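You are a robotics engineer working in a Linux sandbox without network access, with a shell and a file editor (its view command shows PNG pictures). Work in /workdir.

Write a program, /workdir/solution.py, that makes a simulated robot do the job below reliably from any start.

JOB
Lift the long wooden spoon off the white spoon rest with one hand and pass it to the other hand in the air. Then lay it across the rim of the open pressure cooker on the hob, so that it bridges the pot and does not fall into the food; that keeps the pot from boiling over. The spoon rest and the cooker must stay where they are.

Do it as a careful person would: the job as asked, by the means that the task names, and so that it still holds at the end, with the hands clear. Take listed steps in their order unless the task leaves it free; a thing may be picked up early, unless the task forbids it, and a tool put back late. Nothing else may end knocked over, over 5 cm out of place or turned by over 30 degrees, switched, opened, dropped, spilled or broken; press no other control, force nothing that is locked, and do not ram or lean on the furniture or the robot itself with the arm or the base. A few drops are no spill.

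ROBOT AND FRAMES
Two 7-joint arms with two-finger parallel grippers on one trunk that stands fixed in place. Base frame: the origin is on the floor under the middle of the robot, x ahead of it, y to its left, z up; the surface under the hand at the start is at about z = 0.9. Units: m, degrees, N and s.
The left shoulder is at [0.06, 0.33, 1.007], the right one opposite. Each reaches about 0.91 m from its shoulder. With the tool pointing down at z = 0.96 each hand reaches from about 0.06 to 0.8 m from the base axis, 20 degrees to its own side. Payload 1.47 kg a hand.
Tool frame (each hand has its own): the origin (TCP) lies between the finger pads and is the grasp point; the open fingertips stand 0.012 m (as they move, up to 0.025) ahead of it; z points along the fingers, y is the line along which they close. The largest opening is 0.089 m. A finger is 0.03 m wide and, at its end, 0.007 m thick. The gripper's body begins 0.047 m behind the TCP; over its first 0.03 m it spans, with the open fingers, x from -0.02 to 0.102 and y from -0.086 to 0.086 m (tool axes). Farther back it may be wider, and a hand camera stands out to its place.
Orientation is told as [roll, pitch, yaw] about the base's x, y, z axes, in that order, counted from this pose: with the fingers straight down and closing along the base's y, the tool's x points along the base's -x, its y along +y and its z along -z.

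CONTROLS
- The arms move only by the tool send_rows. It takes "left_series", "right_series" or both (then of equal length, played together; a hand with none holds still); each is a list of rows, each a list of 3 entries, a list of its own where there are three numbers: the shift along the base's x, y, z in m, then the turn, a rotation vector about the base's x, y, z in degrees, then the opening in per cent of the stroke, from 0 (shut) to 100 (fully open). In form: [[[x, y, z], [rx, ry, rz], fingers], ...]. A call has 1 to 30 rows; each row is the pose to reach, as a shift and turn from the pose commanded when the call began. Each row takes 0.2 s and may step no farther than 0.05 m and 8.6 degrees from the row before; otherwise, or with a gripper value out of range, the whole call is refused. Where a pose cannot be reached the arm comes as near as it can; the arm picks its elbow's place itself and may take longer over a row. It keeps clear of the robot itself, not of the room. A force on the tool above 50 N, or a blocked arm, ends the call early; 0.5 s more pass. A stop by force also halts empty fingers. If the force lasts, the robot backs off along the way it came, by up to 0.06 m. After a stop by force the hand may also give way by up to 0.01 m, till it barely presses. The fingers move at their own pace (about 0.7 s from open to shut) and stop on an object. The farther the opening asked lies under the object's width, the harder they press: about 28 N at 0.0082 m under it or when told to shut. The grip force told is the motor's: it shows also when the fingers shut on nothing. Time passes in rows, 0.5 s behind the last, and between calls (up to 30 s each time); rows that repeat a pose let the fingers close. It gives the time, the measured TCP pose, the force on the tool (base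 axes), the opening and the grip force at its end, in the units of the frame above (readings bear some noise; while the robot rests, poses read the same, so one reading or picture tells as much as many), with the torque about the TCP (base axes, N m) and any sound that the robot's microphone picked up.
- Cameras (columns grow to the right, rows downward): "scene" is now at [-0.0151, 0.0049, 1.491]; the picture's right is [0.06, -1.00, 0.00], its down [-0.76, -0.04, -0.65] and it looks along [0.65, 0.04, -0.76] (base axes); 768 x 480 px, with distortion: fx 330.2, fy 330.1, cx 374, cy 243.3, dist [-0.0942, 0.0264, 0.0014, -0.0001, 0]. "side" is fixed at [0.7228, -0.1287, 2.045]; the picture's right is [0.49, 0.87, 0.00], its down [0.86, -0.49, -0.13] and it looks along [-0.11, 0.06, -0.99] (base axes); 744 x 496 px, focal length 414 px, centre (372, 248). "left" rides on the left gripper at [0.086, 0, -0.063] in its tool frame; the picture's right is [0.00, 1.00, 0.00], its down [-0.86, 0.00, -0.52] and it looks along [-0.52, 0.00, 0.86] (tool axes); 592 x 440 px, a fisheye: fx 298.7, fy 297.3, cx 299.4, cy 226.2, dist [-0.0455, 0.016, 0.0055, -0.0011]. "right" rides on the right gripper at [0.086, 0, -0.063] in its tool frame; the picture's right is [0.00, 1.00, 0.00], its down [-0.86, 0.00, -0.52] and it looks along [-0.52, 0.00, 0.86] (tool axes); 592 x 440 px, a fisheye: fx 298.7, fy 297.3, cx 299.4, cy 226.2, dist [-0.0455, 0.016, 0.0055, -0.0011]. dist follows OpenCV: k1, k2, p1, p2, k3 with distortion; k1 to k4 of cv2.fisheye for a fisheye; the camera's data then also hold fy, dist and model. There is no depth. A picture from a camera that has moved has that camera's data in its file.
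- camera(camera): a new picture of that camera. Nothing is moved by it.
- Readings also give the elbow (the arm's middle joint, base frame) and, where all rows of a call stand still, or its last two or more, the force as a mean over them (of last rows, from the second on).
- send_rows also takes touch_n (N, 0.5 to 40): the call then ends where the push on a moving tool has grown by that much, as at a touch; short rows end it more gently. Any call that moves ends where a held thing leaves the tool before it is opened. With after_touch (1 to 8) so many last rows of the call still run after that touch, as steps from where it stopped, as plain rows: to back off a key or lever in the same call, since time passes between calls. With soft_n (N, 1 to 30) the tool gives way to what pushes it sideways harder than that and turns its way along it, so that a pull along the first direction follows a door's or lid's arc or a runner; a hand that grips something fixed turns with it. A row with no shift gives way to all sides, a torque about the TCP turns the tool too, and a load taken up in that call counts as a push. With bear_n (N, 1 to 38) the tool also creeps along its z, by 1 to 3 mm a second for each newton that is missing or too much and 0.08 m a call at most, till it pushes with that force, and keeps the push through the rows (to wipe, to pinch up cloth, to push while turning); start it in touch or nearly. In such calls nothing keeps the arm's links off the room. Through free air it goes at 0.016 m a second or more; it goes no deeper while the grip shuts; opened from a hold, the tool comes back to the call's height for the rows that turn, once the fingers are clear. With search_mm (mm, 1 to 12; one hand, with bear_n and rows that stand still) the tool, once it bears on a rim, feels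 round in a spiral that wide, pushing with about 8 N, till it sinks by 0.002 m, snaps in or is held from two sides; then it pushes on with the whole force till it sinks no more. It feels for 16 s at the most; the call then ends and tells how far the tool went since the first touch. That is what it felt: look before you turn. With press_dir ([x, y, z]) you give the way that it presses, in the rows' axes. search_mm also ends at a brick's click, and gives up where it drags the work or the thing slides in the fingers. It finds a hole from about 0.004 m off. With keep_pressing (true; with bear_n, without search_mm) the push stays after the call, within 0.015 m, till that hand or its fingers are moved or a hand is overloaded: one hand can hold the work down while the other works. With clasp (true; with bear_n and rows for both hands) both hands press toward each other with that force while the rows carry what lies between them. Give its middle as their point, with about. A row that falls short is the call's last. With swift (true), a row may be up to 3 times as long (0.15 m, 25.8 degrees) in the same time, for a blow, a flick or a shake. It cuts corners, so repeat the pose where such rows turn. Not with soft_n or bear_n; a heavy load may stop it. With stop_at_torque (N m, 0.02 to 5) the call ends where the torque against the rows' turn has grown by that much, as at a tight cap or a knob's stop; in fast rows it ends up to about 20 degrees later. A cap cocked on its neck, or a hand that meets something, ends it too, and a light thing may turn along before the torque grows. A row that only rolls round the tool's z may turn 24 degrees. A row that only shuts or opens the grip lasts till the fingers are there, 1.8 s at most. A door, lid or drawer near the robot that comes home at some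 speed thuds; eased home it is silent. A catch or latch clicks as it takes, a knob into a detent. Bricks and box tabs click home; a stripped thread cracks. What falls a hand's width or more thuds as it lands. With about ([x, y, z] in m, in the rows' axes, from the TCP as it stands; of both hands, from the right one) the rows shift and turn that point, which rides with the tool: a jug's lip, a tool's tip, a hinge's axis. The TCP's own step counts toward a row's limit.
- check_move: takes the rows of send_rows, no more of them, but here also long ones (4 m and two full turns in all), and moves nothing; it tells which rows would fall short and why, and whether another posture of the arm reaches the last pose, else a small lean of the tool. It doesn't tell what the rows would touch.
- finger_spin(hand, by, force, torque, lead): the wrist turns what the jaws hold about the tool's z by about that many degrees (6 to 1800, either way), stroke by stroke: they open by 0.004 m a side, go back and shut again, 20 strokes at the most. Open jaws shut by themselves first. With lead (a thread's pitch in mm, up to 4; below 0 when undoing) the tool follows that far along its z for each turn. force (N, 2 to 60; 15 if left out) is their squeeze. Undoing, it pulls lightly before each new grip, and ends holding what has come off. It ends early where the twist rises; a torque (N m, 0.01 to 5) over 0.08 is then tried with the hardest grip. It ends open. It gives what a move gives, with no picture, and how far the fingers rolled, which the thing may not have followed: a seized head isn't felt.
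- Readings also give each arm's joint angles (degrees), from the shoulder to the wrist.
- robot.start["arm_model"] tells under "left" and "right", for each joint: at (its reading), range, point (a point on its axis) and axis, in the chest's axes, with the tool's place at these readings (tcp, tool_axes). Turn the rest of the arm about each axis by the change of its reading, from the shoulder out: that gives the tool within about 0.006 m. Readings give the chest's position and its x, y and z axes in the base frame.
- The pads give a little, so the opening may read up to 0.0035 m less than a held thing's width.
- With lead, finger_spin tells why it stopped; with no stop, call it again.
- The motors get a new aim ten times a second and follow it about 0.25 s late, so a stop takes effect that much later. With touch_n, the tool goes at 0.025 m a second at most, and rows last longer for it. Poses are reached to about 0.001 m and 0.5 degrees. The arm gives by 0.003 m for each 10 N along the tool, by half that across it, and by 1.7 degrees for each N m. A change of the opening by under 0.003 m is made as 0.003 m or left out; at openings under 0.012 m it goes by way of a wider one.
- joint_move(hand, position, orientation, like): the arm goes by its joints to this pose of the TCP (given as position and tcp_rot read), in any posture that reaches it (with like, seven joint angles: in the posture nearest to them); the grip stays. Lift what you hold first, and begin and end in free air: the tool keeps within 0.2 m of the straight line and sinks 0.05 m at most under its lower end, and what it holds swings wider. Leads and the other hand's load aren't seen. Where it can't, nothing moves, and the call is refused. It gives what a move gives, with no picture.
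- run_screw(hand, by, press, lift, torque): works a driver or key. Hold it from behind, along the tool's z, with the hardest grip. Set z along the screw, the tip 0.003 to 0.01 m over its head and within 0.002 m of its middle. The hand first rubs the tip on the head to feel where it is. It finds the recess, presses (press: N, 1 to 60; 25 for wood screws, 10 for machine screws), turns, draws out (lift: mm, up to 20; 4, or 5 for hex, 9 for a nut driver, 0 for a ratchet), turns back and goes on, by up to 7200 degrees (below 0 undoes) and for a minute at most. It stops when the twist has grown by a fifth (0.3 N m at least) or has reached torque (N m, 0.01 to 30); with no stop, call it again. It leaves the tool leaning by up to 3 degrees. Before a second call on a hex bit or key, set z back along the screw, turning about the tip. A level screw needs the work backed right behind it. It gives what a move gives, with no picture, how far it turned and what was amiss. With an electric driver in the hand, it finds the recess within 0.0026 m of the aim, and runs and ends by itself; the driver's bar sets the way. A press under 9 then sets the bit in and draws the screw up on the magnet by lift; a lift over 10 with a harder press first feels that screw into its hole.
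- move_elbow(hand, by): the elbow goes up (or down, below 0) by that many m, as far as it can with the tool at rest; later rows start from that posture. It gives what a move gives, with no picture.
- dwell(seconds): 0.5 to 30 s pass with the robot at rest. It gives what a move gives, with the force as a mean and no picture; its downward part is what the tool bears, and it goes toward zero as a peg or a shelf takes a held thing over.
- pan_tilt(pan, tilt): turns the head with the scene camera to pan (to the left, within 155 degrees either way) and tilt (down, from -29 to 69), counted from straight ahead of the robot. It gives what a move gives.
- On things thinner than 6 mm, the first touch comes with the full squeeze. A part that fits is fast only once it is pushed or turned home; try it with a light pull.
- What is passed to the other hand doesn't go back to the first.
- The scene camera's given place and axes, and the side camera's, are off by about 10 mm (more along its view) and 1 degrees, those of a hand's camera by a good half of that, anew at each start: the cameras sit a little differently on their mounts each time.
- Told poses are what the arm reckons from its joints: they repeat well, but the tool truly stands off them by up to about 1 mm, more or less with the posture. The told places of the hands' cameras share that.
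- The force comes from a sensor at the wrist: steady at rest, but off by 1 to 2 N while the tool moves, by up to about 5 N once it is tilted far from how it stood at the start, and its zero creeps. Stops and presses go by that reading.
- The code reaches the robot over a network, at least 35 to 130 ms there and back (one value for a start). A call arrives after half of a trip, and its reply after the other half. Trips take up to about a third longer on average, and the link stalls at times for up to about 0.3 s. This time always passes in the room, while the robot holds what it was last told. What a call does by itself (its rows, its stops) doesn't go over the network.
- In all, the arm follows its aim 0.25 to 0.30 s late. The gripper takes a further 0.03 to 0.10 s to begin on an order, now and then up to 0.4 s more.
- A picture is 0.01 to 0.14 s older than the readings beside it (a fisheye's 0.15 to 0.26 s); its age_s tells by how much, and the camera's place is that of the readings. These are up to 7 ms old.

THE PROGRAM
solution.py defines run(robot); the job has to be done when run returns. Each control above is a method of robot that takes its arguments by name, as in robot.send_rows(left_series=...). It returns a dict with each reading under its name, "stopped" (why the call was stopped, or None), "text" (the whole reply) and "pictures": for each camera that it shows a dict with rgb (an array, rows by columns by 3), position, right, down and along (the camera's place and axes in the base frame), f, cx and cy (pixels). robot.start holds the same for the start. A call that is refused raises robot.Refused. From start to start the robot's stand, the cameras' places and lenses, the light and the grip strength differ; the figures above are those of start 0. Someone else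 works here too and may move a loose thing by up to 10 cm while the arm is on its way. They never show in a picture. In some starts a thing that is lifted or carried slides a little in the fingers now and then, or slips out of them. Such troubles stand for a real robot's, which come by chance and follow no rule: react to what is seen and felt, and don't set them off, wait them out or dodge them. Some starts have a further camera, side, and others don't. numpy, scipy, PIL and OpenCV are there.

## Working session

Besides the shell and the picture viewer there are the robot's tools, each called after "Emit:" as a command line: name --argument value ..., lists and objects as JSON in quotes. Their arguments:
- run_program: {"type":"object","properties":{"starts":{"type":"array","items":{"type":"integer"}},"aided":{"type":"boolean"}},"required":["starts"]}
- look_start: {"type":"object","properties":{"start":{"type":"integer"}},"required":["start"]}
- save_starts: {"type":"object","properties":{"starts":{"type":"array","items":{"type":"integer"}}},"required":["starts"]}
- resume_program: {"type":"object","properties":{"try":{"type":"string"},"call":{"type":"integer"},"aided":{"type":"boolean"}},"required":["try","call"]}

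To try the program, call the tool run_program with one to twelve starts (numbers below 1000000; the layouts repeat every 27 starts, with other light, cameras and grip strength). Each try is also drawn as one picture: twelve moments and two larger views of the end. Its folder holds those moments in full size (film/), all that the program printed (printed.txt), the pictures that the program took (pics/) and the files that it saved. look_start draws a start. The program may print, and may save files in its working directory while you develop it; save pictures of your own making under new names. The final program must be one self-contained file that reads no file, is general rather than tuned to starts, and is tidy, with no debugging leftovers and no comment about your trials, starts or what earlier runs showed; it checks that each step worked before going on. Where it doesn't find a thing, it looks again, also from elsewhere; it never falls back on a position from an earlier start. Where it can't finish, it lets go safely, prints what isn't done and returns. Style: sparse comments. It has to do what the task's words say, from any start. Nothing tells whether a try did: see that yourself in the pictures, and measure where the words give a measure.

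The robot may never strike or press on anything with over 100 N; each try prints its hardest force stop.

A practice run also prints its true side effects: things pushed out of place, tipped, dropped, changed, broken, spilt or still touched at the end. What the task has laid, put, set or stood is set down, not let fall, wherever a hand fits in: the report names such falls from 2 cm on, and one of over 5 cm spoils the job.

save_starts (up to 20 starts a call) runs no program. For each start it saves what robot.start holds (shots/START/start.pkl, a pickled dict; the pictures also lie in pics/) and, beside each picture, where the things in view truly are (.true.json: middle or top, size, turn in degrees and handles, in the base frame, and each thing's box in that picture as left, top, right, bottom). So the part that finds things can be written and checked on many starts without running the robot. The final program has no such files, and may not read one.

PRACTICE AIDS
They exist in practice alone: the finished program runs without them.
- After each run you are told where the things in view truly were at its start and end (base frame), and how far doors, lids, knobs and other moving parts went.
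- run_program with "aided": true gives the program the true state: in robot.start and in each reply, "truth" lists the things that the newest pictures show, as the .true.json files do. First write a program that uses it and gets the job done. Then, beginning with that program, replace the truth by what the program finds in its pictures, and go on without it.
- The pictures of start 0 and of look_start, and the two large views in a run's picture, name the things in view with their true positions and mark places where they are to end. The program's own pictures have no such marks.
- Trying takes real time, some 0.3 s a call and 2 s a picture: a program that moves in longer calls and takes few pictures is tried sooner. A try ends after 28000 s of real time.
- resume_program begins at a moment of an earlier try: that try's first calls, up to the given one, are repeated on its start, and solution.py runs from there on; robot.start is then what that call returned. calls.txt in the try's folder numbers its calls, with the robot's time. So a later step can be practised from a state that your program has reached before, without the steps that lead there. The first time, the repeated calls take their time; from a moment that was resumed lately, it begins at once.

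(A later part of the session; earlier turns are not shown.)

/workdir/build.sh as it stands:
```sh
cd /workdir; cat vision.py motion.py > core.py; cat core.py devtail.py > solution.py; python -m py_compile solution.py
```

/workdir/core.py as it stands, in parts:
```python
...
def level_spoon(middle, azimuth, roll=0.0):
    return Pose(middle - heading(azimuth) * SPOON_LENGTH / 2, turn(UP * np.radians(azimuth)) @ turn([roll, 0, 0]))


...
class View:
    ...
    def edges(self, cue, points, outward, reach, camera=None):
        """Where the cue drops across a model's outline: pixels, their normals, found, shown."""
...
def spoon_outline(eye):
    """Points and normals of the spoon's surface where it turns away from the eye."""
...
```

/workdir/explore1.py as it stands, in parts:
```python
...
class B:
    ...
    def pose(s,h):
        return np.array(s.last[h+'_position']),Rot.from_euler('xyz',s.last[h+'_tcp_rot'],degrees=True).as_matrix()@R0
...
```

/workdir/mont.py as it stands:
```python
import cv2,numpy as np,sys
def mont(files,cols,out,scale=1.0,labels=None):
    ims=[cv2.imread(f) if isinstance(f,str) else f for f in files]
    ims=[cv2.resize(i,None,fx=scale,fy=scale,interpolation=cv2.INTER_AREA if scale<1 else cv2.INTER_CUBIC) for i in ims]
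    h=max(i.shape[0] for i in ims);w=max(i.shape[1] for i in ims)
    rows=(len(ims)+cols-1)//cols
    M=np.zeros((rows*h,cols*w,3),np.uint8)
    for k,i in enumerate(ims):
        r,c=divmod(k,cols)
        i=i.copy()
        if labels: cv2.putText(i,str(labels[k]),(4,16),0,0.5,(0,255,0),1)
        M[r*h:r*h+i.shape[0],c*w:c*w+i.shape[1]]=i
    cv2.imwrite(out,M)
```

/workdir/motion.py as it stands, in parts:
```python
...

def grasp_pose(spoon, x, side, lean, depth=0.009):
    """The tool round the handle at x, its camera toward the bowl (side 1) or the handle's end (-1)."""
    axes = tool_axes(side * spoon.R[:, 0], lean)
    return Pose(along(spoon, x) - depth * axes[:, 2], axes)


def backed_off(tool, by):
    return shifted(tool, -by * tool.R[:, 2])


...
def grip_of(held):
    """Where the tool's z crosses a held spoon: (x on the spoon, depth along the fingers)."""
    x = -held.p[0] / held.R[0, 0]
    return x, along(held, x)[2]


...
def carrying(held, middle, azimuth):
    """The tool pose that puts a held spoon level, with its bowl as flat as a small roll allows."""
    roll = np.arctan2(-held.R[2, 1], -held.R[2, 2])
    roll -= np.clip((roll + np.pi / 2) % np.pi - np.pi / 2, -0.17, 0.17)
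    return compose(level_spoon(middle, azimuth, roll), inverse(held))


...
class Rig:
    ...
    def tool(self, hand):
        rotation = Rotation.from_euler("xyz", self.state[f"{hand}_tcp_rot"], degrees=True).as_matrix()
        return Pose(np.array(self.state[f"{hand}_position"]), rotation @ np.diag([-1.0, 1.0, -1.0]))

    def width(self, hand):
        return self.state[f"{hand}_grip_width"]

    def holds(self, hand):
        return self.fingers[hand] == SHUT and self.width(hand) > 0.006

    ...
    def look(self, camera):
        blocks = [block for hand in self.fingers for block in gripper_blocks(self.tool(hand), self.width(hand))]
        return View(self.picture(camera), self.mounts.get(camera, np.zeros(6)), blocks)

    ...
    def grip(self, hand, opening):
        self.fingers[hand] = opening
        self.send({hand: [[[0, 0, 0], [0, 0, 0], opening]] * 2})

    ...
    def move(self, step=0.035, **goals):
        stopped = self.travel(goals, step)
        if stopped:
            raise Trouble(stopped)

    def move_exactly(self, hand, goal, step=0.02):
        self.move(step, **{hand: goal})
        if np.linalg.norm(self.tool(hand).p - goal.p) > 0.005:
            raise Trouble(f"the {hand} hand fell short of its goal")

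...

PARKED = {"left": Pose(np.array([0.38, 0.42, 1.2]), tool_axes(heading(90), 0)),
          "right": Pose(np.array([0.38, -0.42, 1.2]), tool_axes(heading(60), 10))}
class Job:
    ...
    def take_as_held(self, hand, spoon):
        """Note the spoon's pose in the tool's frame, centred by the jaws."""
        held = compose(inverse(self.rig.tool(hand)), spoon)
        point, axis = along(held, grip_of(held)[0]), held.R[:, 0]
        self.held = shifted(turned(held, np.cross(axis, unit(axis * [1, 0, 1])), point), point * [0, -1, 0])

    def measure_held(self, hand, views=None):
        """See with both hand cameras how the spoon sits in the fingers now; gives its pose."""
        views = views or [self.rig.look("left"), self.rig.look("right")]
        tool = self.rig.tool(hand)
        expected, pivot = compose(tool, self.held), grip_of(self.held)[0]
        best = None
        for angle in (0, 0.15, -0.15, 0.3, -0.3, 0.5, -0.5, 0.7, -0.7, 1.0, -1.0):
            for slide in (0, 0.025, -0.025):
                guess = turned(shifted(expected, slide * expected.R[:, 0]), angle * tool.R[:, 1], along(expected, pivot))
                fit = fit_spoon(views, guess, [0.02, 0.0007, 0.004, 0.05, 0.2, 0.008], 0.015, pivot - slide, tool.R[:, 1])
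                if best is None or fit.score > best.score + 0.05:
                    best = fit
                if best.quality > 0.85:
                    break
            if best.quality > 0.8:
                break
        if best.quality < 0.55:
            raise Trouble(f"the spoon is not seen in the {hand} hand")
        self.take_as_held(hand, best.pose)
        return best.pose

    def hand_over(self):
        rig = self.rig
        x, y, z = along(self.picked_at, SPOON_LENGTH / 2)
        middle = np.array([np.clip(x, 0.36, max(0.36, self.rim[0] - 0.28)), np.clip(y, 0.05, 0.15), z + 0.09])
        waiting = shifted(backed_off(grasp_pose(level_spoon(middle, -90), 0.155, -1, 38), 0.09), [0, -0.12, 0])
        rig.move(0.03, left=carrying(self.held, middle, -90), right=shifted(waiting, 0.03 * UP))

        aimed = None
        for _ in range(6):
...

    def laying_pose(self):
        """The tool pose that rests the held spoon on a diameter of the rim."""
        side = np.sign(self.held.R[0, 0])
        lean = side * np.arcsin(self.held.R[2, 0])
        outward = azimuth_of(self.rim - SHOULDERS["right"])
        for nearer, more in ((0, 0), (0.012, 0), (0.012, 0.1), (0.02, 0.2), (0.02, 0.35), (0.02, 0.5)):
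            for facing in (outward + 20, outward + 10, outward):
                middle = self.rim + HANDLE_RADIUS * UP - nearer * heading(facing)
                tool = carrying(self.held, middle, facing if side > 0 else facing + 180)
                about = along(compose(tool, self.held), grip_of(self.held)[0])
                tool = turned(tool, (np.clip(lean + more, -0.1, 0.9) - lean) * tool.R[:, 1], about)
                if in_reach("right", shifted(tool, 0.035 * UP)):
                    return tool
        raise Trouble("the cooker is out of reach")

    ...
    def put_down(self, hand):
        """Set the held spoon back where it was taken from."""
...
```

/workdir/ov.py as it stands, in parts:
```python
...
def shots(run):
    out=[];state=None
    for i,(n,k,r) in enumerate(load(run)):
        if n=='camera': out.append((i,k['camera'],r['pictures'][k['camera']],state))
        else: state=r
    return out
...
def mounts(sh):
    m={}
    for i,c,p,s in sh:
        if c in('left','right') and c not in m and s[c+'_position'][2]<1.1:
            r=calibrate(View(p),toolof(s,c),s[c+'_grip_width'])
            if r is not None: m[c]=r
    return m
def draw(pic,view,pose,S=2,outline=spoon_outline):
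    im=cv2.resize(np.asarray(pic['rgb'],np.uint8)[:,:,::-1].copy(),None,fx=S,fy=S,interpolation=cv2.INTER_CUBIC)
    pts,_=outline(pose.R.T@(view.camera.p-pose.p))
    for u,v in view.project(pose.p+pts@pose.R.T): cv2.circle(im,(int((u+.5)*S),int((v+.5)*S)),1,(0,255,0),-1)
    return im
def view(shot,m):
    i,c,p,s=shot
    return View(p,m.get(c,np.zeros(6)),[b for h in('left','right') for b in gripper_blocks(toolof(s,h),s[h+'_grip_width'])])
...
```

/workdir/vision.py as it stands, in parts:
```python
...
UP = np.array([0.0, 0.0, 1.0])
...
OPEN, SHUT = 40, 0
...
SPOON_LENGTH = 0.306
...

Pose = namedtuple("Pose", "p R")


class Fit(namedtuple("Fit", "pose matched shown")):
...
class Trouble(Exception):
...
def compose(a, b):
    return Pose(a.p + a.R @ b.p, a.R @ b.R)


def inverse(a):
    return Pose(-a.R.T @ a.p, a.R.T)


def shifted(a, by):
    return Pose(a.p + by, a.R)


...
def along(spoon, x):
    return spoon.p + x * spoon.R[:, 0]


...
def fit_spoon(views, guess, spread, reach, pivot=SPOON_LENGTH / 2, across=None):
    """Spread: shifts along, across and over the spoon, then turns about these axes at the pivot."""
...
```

Emit:
run_program --starts '[11,20,21,22,23,24,25,26,27,28]'

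```text
start 11: the program ran to its end; ended at 161 s after 140 calls; force stops 0; side effects: none; picture: runs/008_start11/film.png
truly, at the start (base frame, m): wooden spoon middle [0.429, 0.139, 0.917], turned -90.0 degrees; pressure cooker middle [0.727, -0.236, 0.989], turned -105.0 degrees; spoon rest middle [0.43, 0.1, 0.914], turned -90.0 degrees; front right burner knob middle [0.631, -0.199, 0.921], turned to 0.0 degrees (shut 0.0, open 165.0); back right burner knob middle [0.631, -0.111, 0.921], turned to 0.0 degrees (shut 0.0, open 165.0); front left burner knob middle [0.631, 0.065, 0.921], turned to 0.0 degrees (shut 0.0, open 165.0); back left burner knob middle [0.631, -0.023, 0.921], turned to 0.0 degrees (shut 0.0, open 165.0)
truly, at the end (base frame, m): wooden spoon middle [0.752, -0.151, 1.042], turned -145.0 degrees; pressure cooker middle [0.727, -0.236, 0.989], turned -105.0 degrees; whistle weight middle [0.45, -0.57, 0.973], turned -90.0 degrees; kitchen scale tare button middle [0.354, 0.595, 0.919], slid to -0.0 (shut 0.0, open 0.002); pressure cooker lid middle [0.45, -0.656, 0.938], turned -90.0 degrees; kitchen scale middle [0.44, 0.65, 0.909], turned -90.0 degrees; milk pan middle [0.675, 0.41, 0.949], turned 82.0 degrees; front right burner knob middle [0.631, -0.199, 0.921], turned to 0.0 degrees (shut 0.0, open 165.0); spoon rest middle [0.43, 0.1, 0.914], turned -90.0 degrees
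truly, parts that move: front right burner knob turns from 0 (shut) to 165 (open) degrees: 0 at the start, 0 to 0 on the way, 0 at the end; back right burner knob turns from 0 (shut) to 165 (open) degrees: 0 at the start, 0 to 0 on the way, 0 at the end; front left burner knob turns from 0 (shut) to 165 (open) degrees: 0 at the start, 0 to 0 on the way, 0 at the end; back left burner knob turns from 0 (shut) to 165 (open) degrees: 0 at the start, 0 to 0 on the way, 0 at the end; kitchen scale tare button slides from 0 (shut) to 2 (open) mm: -0 at the start, -0 to -0 on the way, -0 at the end; top pan unit pan drawer slides from 0 (shut) to 475 (open) mm: 0 at the start, 0 to 0 on the way, 0 at the end; top drawer unit drawer slides from 0 (shut) to 475 (open) mm: 0 at the start, 0 to 0 on the way, 0 at the end; store unit drawer slides from 0 (shut) to 475 (open) mm: 0 at the start, 0 to 0 on the way, 0 at the end
Trying again: the handle is not well between the right fingers.
Trying again: the handle is not well between the right fingers.
Trying again: the handle is not well between the right fingers.
Trying again: the handle is not well between the right fingers.
Trying again: the handle is not well between the right fingers.
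Done: the spoon was passed from hand to hand and bridges the cooker.

start 20: the program ran to its end; ended at 61 s after 46 calls; force stops 0; side effects: none; picture: runs/008_start20/film.png
truly, at the start (base frame, m): wooden spoon middle [0.429, 0.139, 0.917], turned -90.0 degrees; pressure cooker middle [0.727, -0.236, 0.989], turned -105.0 degrees; spoon rest middle [0.43, 0.1, 0.914], turned -90.0 degrees; front left burner knob middle [0.631, 0.065, 0.921], turned to 0.0 degrees (shut 0.0, open 165.0); back left burner knob middle [0.631, -0.023, 0.921], turned to 0.0 degrees (shut 0.0, open 165.0)
truly, at the end (base frame, m): wooden spoon middle [0.75, -0.149, 1.042], turned -145.0 degrees; pressure cooker middle [0.727, -0.236, 0.989], turned -105.0 degrees; whistle weight middle [0.45, -0.57, 0.973], turned -90.0 degrees; pressure cooker lid middle [0.45, -0.656, 0.938], turned -90.0 degrees; kitchen scale middle [0.44, 0.65, 0.909], turned -90.0 degrees; milk pan middle [0.675, 0.41, 0.949], turned 82.0 degrees; front right burner knob middle [0.631, -0.199, 0.921], turned to 0.0 degrees (shut 0.0, open 165.0); spoon rest middle [0.43, 0.1, 0.914], turned -90.0 degrees
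truly, parts that move: front left burner knob turns from 0 (shut) to 165 (open) degrees: 0 at the start, 0 to 0 on the way, 0 at the end; back left burner knob turns from 0 (shut) to 165 (open) degrees: 0 at the start, 0 to 0 on the way, 0 at the end; kitchen scale tare button slides from 0 (shut) to 2 (open) mm: -0 at the start, -0 to -0 on the way, -0 at the end; front right burner knob turns from 0 (shut) to 165 (open) degrees: 0 at the start, 0 to 0 on the way, 0 at the end; back right burner knob turns from 0 (shut) to 165 (open) degrees: 0 at the start, 0 to 0 on the way, 0 at the end; top pan unit pan drawer slides from 0 (shut) to 475 (open) mm: 0 at the start, 0 to 0 on the way, 0 at the end; top drawer unit drawer slides from 0 (shut) to 475 (open) mm: 0 at the start, 0 to 0 on the way, 0 at the end; store unit drawer slides from 0 (shut) to 475 (open) mm: 0 at the start, 0 to 0 on the way, 0 at the end
Done: the spoon was passed from hand to hand and bridges the cooker.

start 21: the program ran to its end; ended at 59 s after 46 calls; force stops 0; side effects: none; picture: runs/008_start21/film.png
truly, at the start (base frame, m): wooden spoon middle [0.379, 0.139, 0.917], turned -90.0 degrees; pressure cooker middle [0.677, -0.236, 0.989], turned -105.0 degrees; spoon rest middle [0.38, 0.1, 0.914], turned -90.0 degrees; front left burner knob middle [0.581, 0.065, 0.921], turned to 0.0 degrees (shut 0.0, open 165.0); back left burner knob middle [0.581, -0.023, 0.921], turned to 0.0 degrees (shut 0.0, open 165.0); back right burner knob middle [0.581, -0.111, 0.921], turned to 0.0 degrees (shut 0.0, open 165.0); milk pan middle [0.625, 0.41, 0.949], turned 82.0 degrees
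truly, at the end (base frame, m): wooden spoon middle [0.699, -0.15, 1.042], turned -144.0 degrees; pressure cooker middle [0.677, -0.236, 0.989], turned -105.0 degrees; whistle weight middle [0.4, -0.57, 0.973], turned -90.0 degrees; pressure cooker lid middle [0.4, -0.656, 0.938], turned -90.0 degrees; kitchen scale tare button middle [0.304, 0.595, 0.919], slid to -0.0 (shut 0.0, open 0.002); milk pan middle [0.625, 0.41, 0.949], turned 82.0 degrees; kitchen scale middle [0.39, 0.65, 0.909], turned -90.0 degrees; front right burner knob middle [0.581, -0.199, 0.921], turned to 0.0 degrees (shut 0.0, open 165.0); top drawer unit drawer middle [0.487, -0.35, 0.78], slid to 0.0 (shut 0.0, open 0.475); spoon rest middle [0.38, 0.1, 0.914], turned -90.0 degrees
truly, parts that move: front left burner knob turns from 0 (shut) to 165 (open) degrees: 0 at the start, 0 to 0 on the way, 0 at the end; back left burner knob turns from 0 (shut) to 165 (open) degrees: 0 at the start, 0 to 0 on the way, 0 at the end; back right burner knob turns from 0 (shut) to 165 (open) degrees: 0 at the start, 0 to 0 on the way, 0 at the end; kitchen scale tare button slides from 0 (shut) to 2 (open) mm: -0 at the start, -0 to -0 on the way, -0 at the end; front right burner knob turns from 0 (shut) to 165 (open) degrees: 0 at the start, 0 to 0 on the way, 0 at the end; top drawer unit drawer slides from 0 (shut) to 475 (open) mm: 0 at the start, 0 to 0 on the way, 0 at the end; top pan unit pan drawer slides from 0 (shut) to 475 (open) mm: 0 at the start, 0 to 0 on the way, 0 at the end; store unit drawer slides from 0 (shut) to 475 (open) mm: 0 at the start, 0 to 0 on the way, 0 at the end
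Done: the spoon was passed from hand to hand and bridges the cooker.

start 22: the program ran to its end; ended at 56 s after 46 calls; force stops 0; side effects: none; picture: runs/008_start22/film.png
truly, at the start (base frame, m): wooden spoon middle [0.429, 0.139, 0.917], turned -90.0 degrees; pressure cooker middle [0.727, -0.236, 0.989], turned -105.0 degrees; spoon rest middle [0.43, 0.1, 0.914], turned -90.0 degrees; front right burner knob middle [0.631, -0.199, 0.921], turned to 0.0 degrees (shut 0.0, open 165.0); back right burner knob middle [0.631, -0.111, 0.921], turned to 0.0 degrees (shut 0.0, open 165.0); front left burner knob middle [0.631, 0.065, 0.921], turned to 0.0 degrees (shut 0.0, open 165.0); back left burner knob middle [0.631, -0.023, 0.921], turned to 0.0 degrees (shut 0.0, open 165.0)
truly, at the end (base frame, m): wooden spoon middle [0.75, -0.148, 1.042], turned -145.0 degrees; pressure cooker middle [0.727, -0.236, 0.989], turned -105.0 degrees; whistle weight middle [0.45, -0.57, 0.973], turned -90.0 degrees; kitchen scale tare button middle [0.354, 0.595, 0.919], slid to -0.0 (shut 0.0, open 0.002); pressure cooker lid middle [0.45, -0.656, 0.938], turned -90.0 degrees; kitchen scale middle [0.44, 0.65, 0.909], turned -90.0 degrees; milk pan middle [0.675, 0.41, 0.949], turned 82.0 degrees; front right burner knob middle [0.631, -0.199, 0.921], turned to 0.0 degrees (shut 0.0, open 165.0); spoon rest middle [0.43, 0.1, 0.914], turned -90.0 degrees
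truly, parts that move: front right burner knob turns from 0 (shut) to 165 (open) degrees: 0 at the start, 0 to 0 on the way, 0 at the end; back right burner knob turns from 0 (shut) to 165 (open) degrees: 0 at the start, 0 to 0 on the way, 0 at the end; front left burner knob turns from 0 (shut) to 165 (open) degrees: 0 at the start, 0 to 0 on the way, 0 at the end; back left burner knob turns from 0 (shut) to 165 (open) degrees: 0 at the start, 0 to 0 on the way, 0 at the end; kitchen scale tare button slides from 0 (shut) to 2 (open) mm: -0 at the start, -0 to -0 on the way, -0 at the end; top pan unit pan drawer slides from 0 (shut) to 475 (open) mm: 0 at the start, 0 to 0 on the way, 0 at the end; top drawer unit drawer slides from 0 (shut) to 475 (open) mm: 0 at the start, 0 to 0 on the way, 0 at the end; store unit drawer slides from 0 (shut) to 475 (open) mm: 0 at the start, 0 to 0 on the way, 0 at the end
Done: the spoon was passed from hand to hand and bridges the cooker.

start 23: the program ran to its end; ended at 58 s after 46 calls; force stops 0; side effects: none; picture: runs/008_start23/film.png
truly, at the start (base frame, m): wooden spoon middle [0.379, 0.139, 0.917], turned -90.0 degrees; pressure cooker middle [0.677, -0.236, 0.989], turned -105.0 degrees; spoon rest middle [0.38, 0.1, 0.914], turned -90.0 degrees; back right burner knob middle [0.581, -0.111, 0.921], turned to 0.0 degrees (shut 0.0, open 165.0); front right burner knob middle [0.581, -0.199, 0.921], turned to 0.0 degrees (shut 0.0, open 165.0); back left burner knob middle [0.581, -0.023, 0.921], turned to 0.0 degrees (shut 0.0, open 165.0); front left burner knob middle [0.581, 0.065, 0.921], turned to 0.0 degrees (shut 0.0, open 165.0)
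truly, at the end (base frame, m): wooden spoon middle [0.699, -0.15, 1.042], turned -144.0 degrees; pressure cooker middle [0.677, -0.236, 0.989], turned -105.0 degrees; whistle weight middle [0.4, -0.57, 0.973], turned -90.0 degrees; pressure cooker lid middle [0.4, -0.656, 0.938], turned -90.0 degrees; milk pan middle [0.625, 0.41, 0.949], turned 82.0 degrees; kitchen scale middle [0.39, 0.65, 0.909], turned -90.0 degrees; front right burner knob middle [0.581, -0.199, 0.921], turned to 0.0 degrees (shut 0.0, open 165.0); top drawer unit drawer middle [0.487, -0.35, 0.78], slid to 0.0 (shut 0.0, open 0.475); spoon rest middle [0.38, 0.1, 0.914], turned -90.0 degrees
truly, parts that move: back right burner knob turns from 0 (shut) to 165 (open) degrees: 0 at the start, 0 to 0 on the way, 0 at the end; front right burner knob turns from 0 (shut) to 165 (open) degrees: 0 at the start, 0 to 0 on the way, 0 at the end; back left burner knob turns from 0 (shut) to 165 (open) degrees: 0 at the start, 0 to 0 on the way, 0 at the end; front left burner knob turns from 0 (shut) to 165 (open) degrees: 0 at the start, 0 to 0 on the way, 0 at the end; kitchen scale tare button slides from 0 (shut) to 2 (open) mm: -0 at the start, -0 to -0 on the way, -0 at the end; top drawer unit drawer slides from 0 (shut) to 475 (open) mm: 0 at the start, 0 to 0 on the way, 0 at the end; top pan unit pan drawer slides from 0 (shut) to 475 (open) mm: 0 at the start, 0 to 0 on the way, 0 at the end; store unit drawer slides from 0 (shut) to 475 (open) mm: 0 at the start, 0 to 0 on the way, 0 at the end
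Done: the spoon was passed from hand to hand and bridges the cooker.

start 24: the program ran to its end; ended at 60 s after 46 calls; force stops 0; side effects: none; picture: runs/008_start24/film.png
truly, at the start (base frame, m): wooden spoon middle [0.429, 0.139, 0.917], turned -90.0 degrees; pressure cooker middle [0.727, -0.236, 0.989], turned -105.0 degrees; spoon rest middle [0.43, 0.1, 0.914], turned -90.0 degrees; front right burner knob middle [0.631, -0.199, 0.921], turned to 0.0 degrees (shut 0.0, open 165.0); front left burner knob middle [0.631, 0.065, 0.921], turned to 0.0 degrees (shut 0.0, open 165.0); back right burner knob middle [0.631, -0.111, 0.921], turned to 0.0 degrees (shut 0.0, open 165.0); back left burner knob middle [0.631, -0.023, 0.921], turned to 0.0 degrees (shut 0.0, open 165.0); whistle weight middle [0.45, -0.57, 0.973], turned -90.0 degrees
truly, at the end (base frame, m): wooden spoon middle [0.749, -0.149, 1.042], turned -145.0 degrees; pressure cooker middle [0.727, -0.236, 0.989], turned -105.0 degrees; whistle weight middle [0.45, -0.57, 0.973], turned -90.0 degrees; kitchen scale tare button middle [0.354, 0.595, 0.919], slid to -0.0 (shut 0.0, open 0.002); pressure cooker lid middle [0.45, -0.656, 0.938], turned -90.0 degrees; kitchen scale middle [0.44, 0.65, 0.909], turned -90.0 degrees; milk pan middle [0.675, 0.41, 0.949], turned 82.0 degrees; front right burner knob middle [0.631, -0.199, 0.921], turned to 0.0 degrees (shut 0.0, open 165.0); spoon rest middle [0.43, 0.1, 0.914], turned -90.0 degrees
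truly, parts that move: front right burner knob turns from 0 (shut) to 165 (open) degrees: 0 at the start, 0 to 0 on the way, 0 at the end; front left burner knob turns from 0 (shut) to 165 (open) degrees: 0 at the start, 0 to 0 on the way, 0 at the end; back right burner knob turns from 0 (shut) to 165 (open) degrees: 0 at the start, 0 to 0 on the way, 0 at the end; back left burner knob turns from 0 (shut) to 165 (open) degrees: 0 at the start, 0 to 0 on the way, 0 at the end; kitchen scale tare button slides from 0 (shut) to 2 (open) mm: -0 at the start, -0 to -0 on the way, -0 at the end; top pan unit pan drawer slides from 0 (shut) to 475 (open) mm: 0 at the start, 0 to 0 on the way, 0 at the end; top drawer unit drawer slides from 0 (shut) to 475 (open) mm: 0 at the start, 0 to 0 on the way, 0 at the end; store unit drawer slides from 0 (shut) to 475 (open) mm: 0 at the start, 0 to 0 on the way, 0 at the end
Done: the spoon was passed from hand to hand and bridges the cooker.

start 25: the program ran to its end; ended at 57 s after 46 calls; force stops 0; side effects: none; picture: runs/008_start25/film.png
truly, at the start (base frame, m): wooden spoon middle [0.429, 0.139, 0.917], turned -90.0 degrees; pressure cooker middle [0.727, -0.236, 0.989], turned -105.0 degrees; spoon rest middle [0.43, 0.1, 0.914], turned -90.0 degrees; front left burner knob middle [0.631, 0.065, 0.921], turned to 0.0 degrees (shut 0.0, open 165.0); front right burner knob middle [0.631, -0.199, 0.921], turned to 0.0 degrees (shut 0.0, open 165.0); back right burner knob middle [0.631, -0.111, 0.921], turned to 0.0 degrees (shut 0.0, open 165.0); back left burner knob middle [0.631, -0.023, 0.921], turned to 0.0 degrees (shut 0.0, open 165.0)
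truly, at the end (base frame, m): wooden spoon middle [0.749, -0.151, 1.042], turned -145.0 degrees; pressure cooker middle [0.727, -0.236, 0.989], turned -105.0 degrees; whistle weight middle [0.45, -0.57, 0.973], turned -90.0 degrees; pressure cooker lid middle [0.45, -0.656, 0.938], turned -90.0 degrees; milk pan middle [0.675, 0.41, 0.949], turned 82.0 degrees; front right burner knob middle [0.631, -0.199, 0.921], turned to 0.0 degrees (shut 0.0, open 165.0); spoon rest middle [0.43, 0.1, 0.914], turned -90.0 degrees
truly, parts that move: front left burner knob turns from 0 (shut) to 165 (open) degrees: 0 at the start, 0 to 0 on the way, 0 at the end; front right burner knob turns from 0 (shut) to 165 (open) degrees: 0 at the start, 0 to 0 on the way, 0 at the end; back right burner knob turns from 0 (shut) to 165 (open) degrees: 0 at the start, 0 to 0 on the way, 0 at the end; back left burner knob turns from 0 (shut) to 165 (open) degrees: 0 at the start, 0 to 0 on the way, 0 at the end; kitchen scale tare button slides from 0 (shut) to 2 (open) mm: -0 at the start, -0 to -0 on the way, -0 at the end; top pan unit pan drawer slides from 0 (shut) to 475 (open) mm: 0 at the start, 0 to 0 on the way, 0 at the end; top drawer unit drawer slides from 0 (shut) to 475 (open) mm: 0 at the start, 0 to 0 on the way, 0 at the end; store unit drawer slides from 0 (shut) to 475 (open) mm: 0 at the start, 0 to 0 on the way, 0 at the end
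Done: the spoon was passed from hand to hand and bridges the cooker.

start 26: the program ran to its end; ended at 59 s after 46 calls; force stops 0; side effects: none; picture: runs/008_start26/film.png
truly, at the start (base frame, m): wooden spoon middle [0.429, 0.139, 0.917], turned -90.0 degrees; pressure cooker middle [0.727, -0.236, 0.989], turned -105.0 degrees; spoon rest middle [0.43, 0.1, 0.914], turned -90.0 degrees; back right burner knob middle [0.631, -0.111, 0.921], turned to 0.0 degrees (shut 0.0, open 165.0); front right burner knob middle [0.631, -0.199, 0.921], turned to 0.0 degrees (shut 0.0, open 165.0); back left burner knob middle [0.631, -0.023, 0.921], turned to 0.0 degrees (shut 0.0, open 165.0); front left burner knob middle [0.631, 0.065, 0.921], turned to 0.0 degrees (shut 0.0, open 165.0)
truly, at the end (base frame, m): wooden spoon middle [0.75, -0.149, 1.042], turned -146.0 degrees; pressure cooker middle [0.727, -0.236, 0.989], turned -105.0 degrees; whistle weight middle [0.45, -0.57, 0.973], turned -90.0 degrees; pressure cooker lid middle [0.45, -0.656, 0.938], turned -90.0 degrees; kitchen scale middle [0.44, 0.65, 0.909], turned -90.0 degrees; milk pan middle [0.675, 0.41, 0.949], turned 82.0 degrees; front right burner knob middle [0.631, -0.199, 0.921], turned to 0.0 degrees (shut 0.0, open 165.0); spoon rest middle [0.43, 0.1, 0.914], turned -90.0 degrees
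truly, parts that move: back right burner knob turns from 0 (shut) to 165 (open) degrees: 0 at the start, 0 to 0 on the way, 0 at the end; front right burner knob turns from 0 (shut) to 165 (open) degrees: 0 at the start, 0 to 0 on the way, 0 at the end; back left burner knob turns from 0 (shut) to 165 (open) degrees: 0 at the start, 0 to 0 on the way, 0 at the end; front left burner knob turns from 0 (shut) to 165 (open) degrees: 0 at the start, 0 to 0 on the way, 0 at the end; kitchen scale tare button slides from 0 (shut) to 2 (open) mm: -0 at the start, -0 to -0 on the way, -0 at the end; top pan unit pan drawer slides from 0 (shut) to 475 (open) mm: 0 at the start, 0 to 0 on the way, 0 at the end; top drawer unit drawer slides from 0 (shut) to 475 (open) mm: 0 at the start, 0 to 0 on the way, 0 at the end; store unit drawer slides from 0 (shut) to 475 (open) mm: 0 at the start, 0 to 0 on the way, 0 at the end
Done: the spoon was passed from hand to hand and bridges the cooker.

start 27: the program ran to its end; ended at 59 s after 46 calls; force stops 0; side effects: none; picture: runs/008_start27/film.png
truly, at the start (base frame, m): wooden spoon middle [0.479, 0.139, 0.917], turned -90.0 degrees; pressure cooker middle [0.777, -0.236, 0.989], turned -105.0 degrees; spoon rest middle [0.48, 0.1, 0.914], turned -90.0 degrees; front left burner knob middle [0.681, 0.065, 0.921], turned to 0.0 degrees (shut 0.0, open 165.0)
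truly, at the end (base frame, m): wooden spoon middle [0.799, -0.149, 1.042], turned -146.0 degrees; pressure cooker middle [0.777, -0.236, 0.989], turned -105.0 degrees; whistle weight middle [0.5, -0.57, 0.973], turned -90.0 degrees; pressure cooker lid middle [0.5, -0.656, 0.938], turned -90.0 degrees; kitchen scale middle [0.49, 0.65, 0.909], turned -90.0 degrees; milk pan middle [0.725, 0.41, 0.949], turned 82.0 degrees
truly, parts that move: front left burner knob turns from 0 (shut) to 165 (open) degrees: 0 at the start, 0 to 0 on the way, 0 at the end; kitchen scale tare button slides from 0 (shut) to 2 (open) mm: -0 at the start, -0 to -0 on the way, -0 at the end; front right burner knob turns from 0 (shut) to 165 (open) degrees: 0 at the start, 0 to 0 on the way, 0 at the end; back right burner knob turns from 0 (shut) to 165 (open) degrees: 0 at the start, 0 to 0 on the way, 0 at the end; back left burner knob turns from 0 (shut) to 165 (open) degrees: 0 at the start, 0 to 0 on the way, 0 at the end; top pan unit pan drawer slides from 0 (shut) to 475 (open) mm: 0 at the start, 0 to 0 on the way, 0 at the end; top drawer unit drawer slides from 0 (shut) to 475 (open) mm: 0 at the start, 0 to 0 on the way, 0 at the end; store unit drawer slides from 0 (shut) to 475 (open) mm: 0 at the start, 0 to 0 on the way, 0 at the end
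Done: the spoon was passed from hand to hand and bridges the cooker.

start 28: the program ran to its end; ended at 59 s after 46 calls; force stops 0; side effects: none; picture: runs/008_start28/film.png
truly, at the start (base frame, m): wooden spoon middle [0.379, 0.139, 0.917], turned -90.0 degrees; pressure cooker middle [0.677, -0.236, 0.989], turned -105.0 degrees; spoon rest middle [0.38, 0.1, 0.914], turned -90.0 degrees; front left burner knob middle [0.581, 0.065, 0.921], turned to 0.0 degrees (shut 0.0, open 165.0); back left burner knob middle [0.581, -0.023, 0.921], turned to 0.0 degrees (shut 0.0, open 165.0); front right burner knob middle [0.581, -0.199, 0.921], turned to 0.0 degrees (shut 0.0, open 165.0); back right burner knob middle [0.581, -0.111, 0.921], turned to 0.0 degrees (shut 0.0, open 165.0); top pan unit pan drawer middle [0.488, 0.15, 0.78], slid to 0.0 (shut 0.0, open 0.475); milk pan middle [0.625, 0.41, 0.949], turned 82.0 degrees
truly, at the end (base frame, m): wooden spoon middle [0.7, -0.15, 1.042], turned -144.0 degrees; pressure cooker middle [0.677, -0.236, 0.989], turned -105.0 degrees; whistle weight middle [0.4, -0.57, 0.973], turned -90.0 degrees; pressure cooker lid middle [0.4, -0.656, 0.938], turned -90.0 degrees; kitchen scale tare button middle [0.304, 0.595, 0.919], slid to -0.0 (shut 0.0, open 0.002); milk pan middle [0.625, 0.41, 0.949], turned 82.0 degrees; kitchen scale middle [0.39, 0.65, 0.909], turned -90.0 degrees; front right burner knob middle [0.581, -0.199, 0.921], turned to 0.0 degrees (shut 0.0, open 165.0); top drawer unit drawer middle [0.487, -0.35, 0.78], slid to 0.0 (shut 0.0, open 0.475); spoon rest middle [0.38, 0.1, 0.914], turned -90.0 degrees
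truly, parts that move: front left burner knob turns from 0 (shut) to 165 (open) degrees: 0 at the start, 0 to 0 on the way, 0 at the end; back left burner knob turns from 0 (shut) to 165 (open) degrees: 0 at the start, 0 to 0 on the way, 0 at the end; front right burner knob turns from 0 (shut) to 165 (open) degrees: 0 at the start, 0 to 0 on the way, 0 at the end; back right burner knob turns from 0 (shut) to 165 (open) degrees: 0 at the start, 0 to 0 on the way, 0 at the end; top pan unit pan drawer slides from 0 (shut) to 475 (open) mm: 0 at the start, 0 to 0 on the way, 0 at the end; kitchen scale tare button slides from 0 (shut) to 2 (open) mm: -0 at the start, -0 to -0 on the way, -0 at the end; top drawer unit drawer slides from 0 (shut) to 475 (open) mm: 0 at the start, 0 to 0 on the way, 0 at the end; store unit drawer slides from 0 (shut) to 475 (open) mm: 0 at the start, 0 to 0 on the way, 0 at the end
Done: the spoon was passed from hand to hand and bridges the cooker.
```

```bash
cd /workdir && sed -n 20,34p runs/008_start11/log.txt | cut -c1-200 | sed 's/measure_held<hand_over fit_spoon//'; for k in 20 21 22 23 24 25 26 27 28; do echo "== $k" $(grep -h "^27 " runs/008_start$k/log.txt | cut -c34-62); grep -h "measure_held<hand_over" runs/008_start$k/log.txt | sed 's/.*mid//' | head -3 | tr '\n' '|'; echo; done
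```

```text
20 hand_over<work send_rows 29.9 l [0.4304, 0.2717, 1.0231] [-4.3, -3.3, -89.8] F[-0.1, 0.2, -0.3] q7 93.1 ez 1.3019 r [0.4283, -0.0432, 1.1134] [0.1, 38.2, -90.0] F[0.4, -1.3, 0.7] q7 -73.0 ez 1.2992
       end [0.4285 0.2923 1.0045] h [0.4286 0.2203 1.0046] mid [0.4287 0.1393 1.0046] rpy [ -0.2  -0.1 -89.9] [0.26 0.86] [0.4  0.86] q 0.89
23 hand_over<work send_rows 32.4 r [0.4296, 0.1001, 1.0546] [-0.2, 38.0, -90.1] F[1.0, -1.3, 1.2] q7 -71.6 ez 1.2999 w 0.0136 0.0361 
       end [0.4283 0.2895 1.0033] h [0.4282 0.2176 1.    ] mid [0.428  0.1367 0.9962] rpy [ -0.2   2.7 -90.1] [0.35 0.72] [0.45 0.77] q 0.87
26 hand_over<work send_rows 33.4 r [0.4281, 0.0936, 1.0424] [0.0, 40.3, -89.9] F[0.1, -1.3, 0.9] q7 -76.7 ez 1.301 w 0.0136 0.0361 
       end [0.4285 0.29   1.0036] h [0.4284 0.2181 0.9994] mid [0.4282 0.1372 0.9948] rpy [ -0.4   3.3 -90.1] [0.36 0.7 ] [0.45 0.75] q 0.88
29 hand_over<work send_rows 35.1 r [0.428, 0.1309, 1.0002] [0.4, 41.2, -90.1] F[0.6, -1.1, 0.9] q7 -81.7 ez 1.2938 w 0.0136 0.0361 
30 hand_over<work send_rows 36.5 r [0.4277, 0.1309, 0.9998] [-0.3, 41.3, -90.4] F[-0.1, -0.8, 1.1] q7 -81.9 ez 1.2939 w 0.0136 0.0129 
       end [0.4284 0.291  1.0022] h [0.4282 0.219  1.0032] mid [0.428  0.138  1.0043] rpy [ -0.1  -0.8 -90.2] [0.25 0.45] [0.38 0.52] q 0.78
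       end [0.4285 0.2896 1.003 ] h [0.4282 0.2176 1.0035] mid [0.428  0.1366 1.004 ] rpy [ -0.2  -0.4 -90.2] [0.26 0.42] [0.39 0.52] q 0.75
       end [0.4283 0.2996 1.0004] h [0.4282 0.2276 1.0022] mid [0.4281 0.1466 1.0042] rpy [ -0.   -1.4 -90.1] [0.24 0.46] [0.43 0.52] q 0.74
       end [0.4284 0.2915 1.0034] h [0.4282 0.2195 1.0031] mid [0.428  0.1385 1.0026] rpy [ -0.1   0.3 -90.2] [0.26 0.42] [0.4  0.52] q 0.75
       end [0.4286 0.2913 1.0056] h [0.4283 0.2194 1.0037] mid [0.4279 0.1384 1.0017] rpy [ -0.1   1.5 -90.3] [0.28 0.4 ] [0.41 0.51] q 0.75
       end [0.4282 0.3033 0.999 ] h [0.4282 0.2314 1.0015] mid [0.4281 0.1504 1.0042] rpy [  0.1  -2.  -90. ] [0.23 0.44] [0.45 0.5 ] q 0.71
       end [0.4284 0.2906 1.0014] h [0.4282 0.2186 1.0034] mid [0.428  0.1376 1.0057] rpy [ -0.5  -1.6 -90.1] [0.24 0.45] [0.38 0.52] q 0.77
== 20 r [0.4294, 0.1322, 1.0134] [-
 [0.4292 0.1408 1.0058] rpy [  0.1  -1.  -90. ] [0.57 0.84] [0.62 0.84] q 0.97| [0.4296 0.1391 1.0065] rpy [  0.3  -0.4 -90. ] [0.64 0.72] [0.66 0.75] q 0.97| [0.4293 0.139  1.0033] rpy [  0.3   1.1 -90.2] [0.52 0.62] [0.58 0.65] q 0.93|
== 21 r [0.3799, 0.1306, 1.0118] [-
 [0.3798 0.1377 1.0059] rpy [  0.1  -0.3 -90. ] [0.49 0.85] [0.58 0.85] q 0.94| [0.3799 0.1371 1.0069] rpy [  0.3  -1.1 -89.9] [0.47 0.72] [0.55 0.72] q 0.93| [0.3802 0.1373 1.0092] rpy [  0.5  -1.8 -89.8] [0.4  0.47] [0.52 0.57] q 0.80|
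== 22 r [0.4303, 0.1319, 1.0132] [0
 [0.4299 0.1389 1.0069] rpy [  0.1  -0.8 -89.7] [0.47 0.86] [0.61 0.86] q 0.90| [0.4303 0.1382 1.0076] rpy [  0.2  -1.1 -89.7] [0.48 0.75] [0.61 0.77] q 0.89| [0.4302 0.1386 1.0069] rpy [  0.1  -0.7 -89.7] [0.36 0.57] [0.53 0.58] q 0.83|
== 23 r [0.3786, 0.1318, 1.0135] [0
 [0.3788 0.1392 1.0074] rpy [  0.2  -0.3 -90.2] [0.68 0.85] [0.69 0.85] q 0.99| [0.379  0.1386 1.0078] rpy [  0.7  -0.5 -90.1] [0.66 0.7 ] [0.7  0.72] q 0.97| [0.3787 0.1386 1.0092] rpy [  1.   -1.  -90.2] [0.5 0.5] [0.53 0.53] q 0.94|
== 24 r [0.4286, 0.1326, 1.0115] [0
 [0.4298 0.1391 1.0061] rpy [  0.5  -0.3 -90.1] [0.58 0.81] [0.62 0.81] q 0.97| [0.4291 0.1387 1.006 ] rpy [  0.7  -1.  -90.1] [0.58 0.68] [0.62 0.73] q 0.93| [0.4291 0.137  1.0061] rpy [  0.9  -0.7 -90.2] [0.42 0.49] [0.48 0.55] q 0.88|
== 25 r [0.43, 0.1314, 1.0123] [-0.
 [0.4298 0.139  1.0072] rpy [  0.4  -0.8 -90.2] [0.61 0.83] [0.62 0.83] q 0.99| [0.4299 0.1379 1.007 ] rpy [  0.5  -1.2 -90.2] [0.61 0.71] [0.62 0.74] q 0.97| [0.4304 0.1374 1.0061] rpy [  0.6  -0.9 -90. ] [0.57 0.48] [0.58 0.53] q 0.94|
== 26 r [0.4307, 0.1335, 1.0136] [-
 [0.431  0.14   1.0084] rpy [  0.4  -1.  -89.9] [0.67 0.86] [0.73 0.86] q 0.96| [0.4309 0.1394 1.0081] rpy [  0.9  -0.9 -90. ] [0.62 0.75] [0.73 0.76] q 0.92| [0.4312 0.1397 1.0085] rpy [  1.   -0.9 -89.9] [0.38 0.48] [0.52 0.52] q 0.84|
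== 27 r [0.4798, 0.1334, 1.0111] [0
 [0.4794 0.1395 1.0057] rpy [  0.4  -1.  -89.8] [0.62 0.8 ] [0.67 0.81] q 0.96| [0.4792 0.1398 1.0057] rpy [  0.6  -0.8 -90. ] [0.61 0.71] [0.69 0.72] q 0.93| [0.4796 0.1395 1.0112] rpy [  0.7  -2.8 -89.9] [0.42 0.48] [0.59 0.49] q 0.83|
== 28 r [0.3797, 0.1316, 1.0097] [0
 [0.3801 0.1387 1.0064] rpy [  0.3  -1.1 -90.1] [0.52 0.86] [0.58 0.86] q 0.96| [0.3799 0.138  1.0043] rpy [  0.4  -0.6 -90.2] [0.56 0.72] [0.6  0.74] q 0.96| [0.38   0.1384 1.0078] rpy [  0.6  -1.8 -90.1] [0.5 0.5] [0.55 0.55] q 0.91|
```

```bash
cd /workdir && python - <<'E'
from ov import *
from mont import mont
ims=[]
for run in ('008_start11','008_start20'):
    sh=shots(run);d={s[0]:s for s in sh}
    for i in (25,28,29): ims.append(np.asarray(d[i][2]['rgb'],np.uint8)[:,190:410,::-1].copy())
mont(ims,6,'v/m1.png',1.0)
E
```

```text
Traceback (most recent call last):
  File "<stdin>", line 6, in <module>
KeyError: 29
```

View /workdir/v/m1.png

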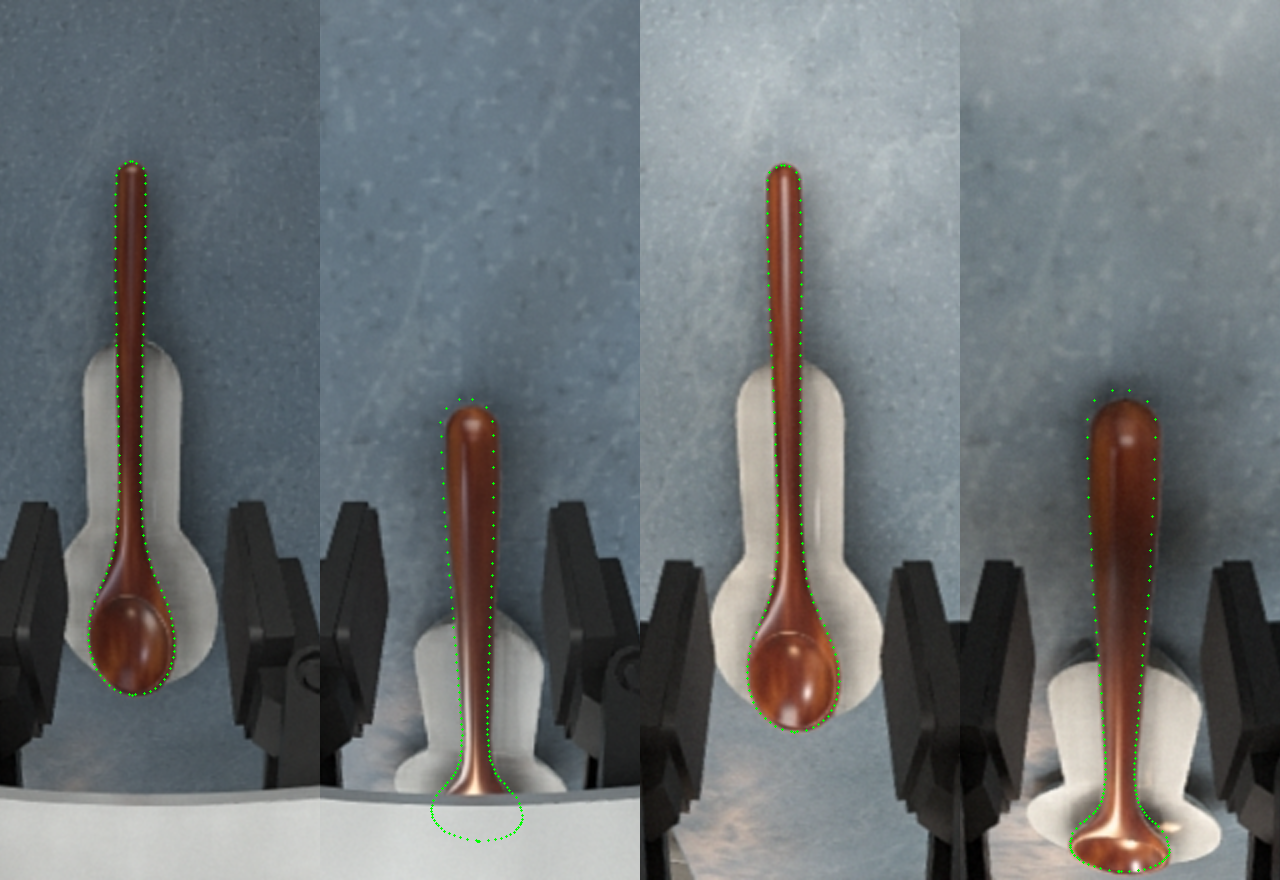

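```bash
cd /workdir && rm v/m1.png; python - <<'E'
from ov import *
from mont import mont
ims=[]
sh=shots('008_start11');d={s[0]:s for s in sh};m=mounts(sh)
P=level_spoon(np.array([0.4287,0.1393,1.006]),-89.9)
for i in (21,22,25):
    v=view(d[i],m)
    im=draw(d[i][2],v,P)
    pts,o=spoon_outline(P.R.T@(v.camera.p-P.p))
    px,n,f,s=v.edges('wood',P.p+pts@P.R.T,o@P.R.T,0.015)
    for u,w in px[f]: cv2.circle(im,(int((u+.5)*2),int((w+.5)*2)),1,(255,0,255),-1)
    ims.append(im[:,440:760])
mont(ims,3,'v/m1.png',1.0)
E
```

```text
(no output)
```

View /workdir/v/m1.png

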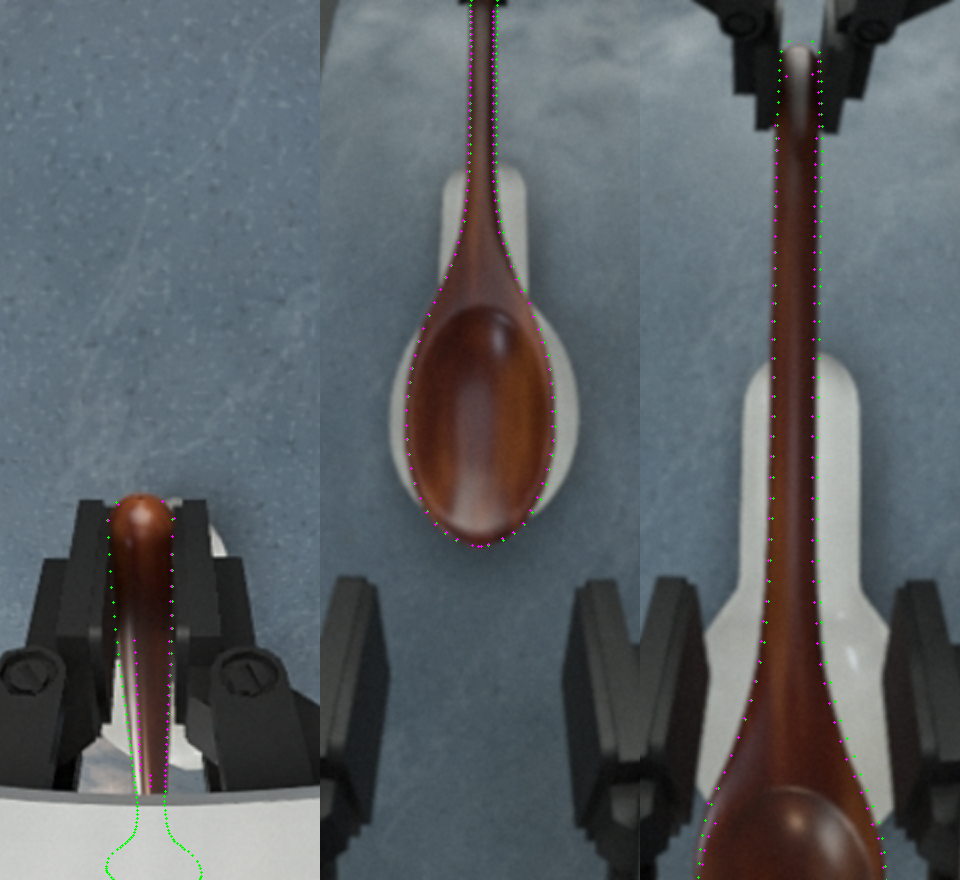

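```bash
cd /workdir && python - <<'E'
s=open('motion.py').read()
a=s.index("    def hand_over(self):");b=s.index("    def laying_pose(self):")
s=s[:a]+'''    def present(self):
        """Hold the spoon level over the counter and measure it from aside; gives its pose."""
        x, y, z = along(self.picked_at, SPOON_LENGTH / 2)
        middle = np.array([max(0.36, min(x, self.rim[0] - 0.28)), np.clip(y, 0.05, 0.15), z + 0.09])
        watching = shifted(grasp_pose(level_spoon(middle, -90), *TAKING), [-0.12, -0.1, 0.09])
        for _ in range(3):
            self.rig.move(0.03, left=carrying(self.held, middle, -90), right=watching)
            spoon = self.measure_held("left", [self.rig.look("left"), self.rig.look("right")])
            if abs(spoon.R[2, 0]) < 0.1:
                break
        if grip_of(self.held)[0] > 0.06 or not -0.25 < self.held.R[2, 0] < 0.75:
            self.put_down("left")
            raise Trouble("the spoon sat badly for passing it on")
        return spoon

    def hand_over(self):
        rig = self.rig
        spoon = self.present()
        taking = TAKING._replace(x=max(TAKING.x, grip_of(self.held)[0] + 0.12))
        rig.move_exactly("right", backed_off(grasp_pose(spoon, *taking), 0.055))
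        fit = fit_spoon([rig.look("right")], spoon, [0.005, 0.003, 0.001, 0.01, 0.008, 0.01], 0.008)
        if fit.quality < 0.7:
            raise Trouble("the spoon moved in the left hand")
        rig.move_exactly("right", grasp_pose(fit.pose, *taking), 0.014)
        rig.grip("right", SHUT)
        fit = fit_spoon([rig.look("right")], fit.pose, [0.002, 0.003, 0.005, 0.01, 0.02, 0.01], 0.004)
        depth = grip_of(compose(inverse(rig.tool("right")), fit.pose))[1]
        if not 0.009 < rig.width("right") < 0.02 or depth > 0.02:
            raise Trouble("the right fingers did not close well on the handle")
        rig.grip("left", OPEN)
        if not rig.holds("right"):
            raise Trouble("the spoon was lost between the hands")
        self.take_as_held("right", fit.pose)
        self.passed = True
        rig.move(0.02, left=shifted(rig.tool("left"), 0.1 * UP - 0.1 * spoon.R[:, 0]))

'''+s[b:]
s=s.replace('''    def measure_held(self, hand, views=None):
        """See with both hand cameras how the spoon sits in the fingers now; gives its pose."""
        views = views or [self.rig.look("left"), self.rig.look("right")]
''','''    def measure_held(self, hand, views):
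        """See how the spoon sits in the fingers now; gives its pose."""
''')
s=s.replace('''PARKED = {''','''TAKING = Grasp(x=0.155, side=-1, lean=38)
PARKED = {''')
s=s.replace("def grasp_pose(spoon, x, side, lean, depth=0.009):","def grasp_pose(spoon, x, side, lean, depth=0.008):")
open('motion.py','w').write(s)
s=open('vision.py').read()
s=s.replace('''Pose = namedtuple("Pose", "p R")
''','''Pose = namedtuple("Pose", "p R")
Grasp = namedtuple("Grasp", "x side lean")
''')
open('vision.py','w').write(s)
E
sh build.sh; head -30 runs/008_start20/calls.txt | cut -c1-120; cat runs/008_start20/printed.txt
```

```text
1 2.5 s send_rows
2 9.1 s send_rows
3 10.6 s send_rows
4 10.7 s camera
5 11.0 s camera
6 13.8 s send_rows
7 14.0 s camera
8 14.3 s camera
9 16.7 s send_rows
10 16.9 s camera
11 18.4 s send_rows
12 18.5 s camera
13 20.4 s send_rows
14 20.5 s camera
15 22.1 s send_rows
16 25.0 s send_rows
17 25.9 s send_rows
18 27.4 s send_rows
19 29.3 s send_rows
20 31.9 s send_rows
21 32.1 s camera
22 32.2 s camera
23 34.5 s send_rows
24 34.6 s camera
25 34.7 s camera
26 36.3 s send_rows
27 37.7 s send_rows
28 37.8 s camera
29 38.0 s camera
30 39.3 s send_rows
Done: the spoon was passed from hand to hand and bridges the cooker.
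```

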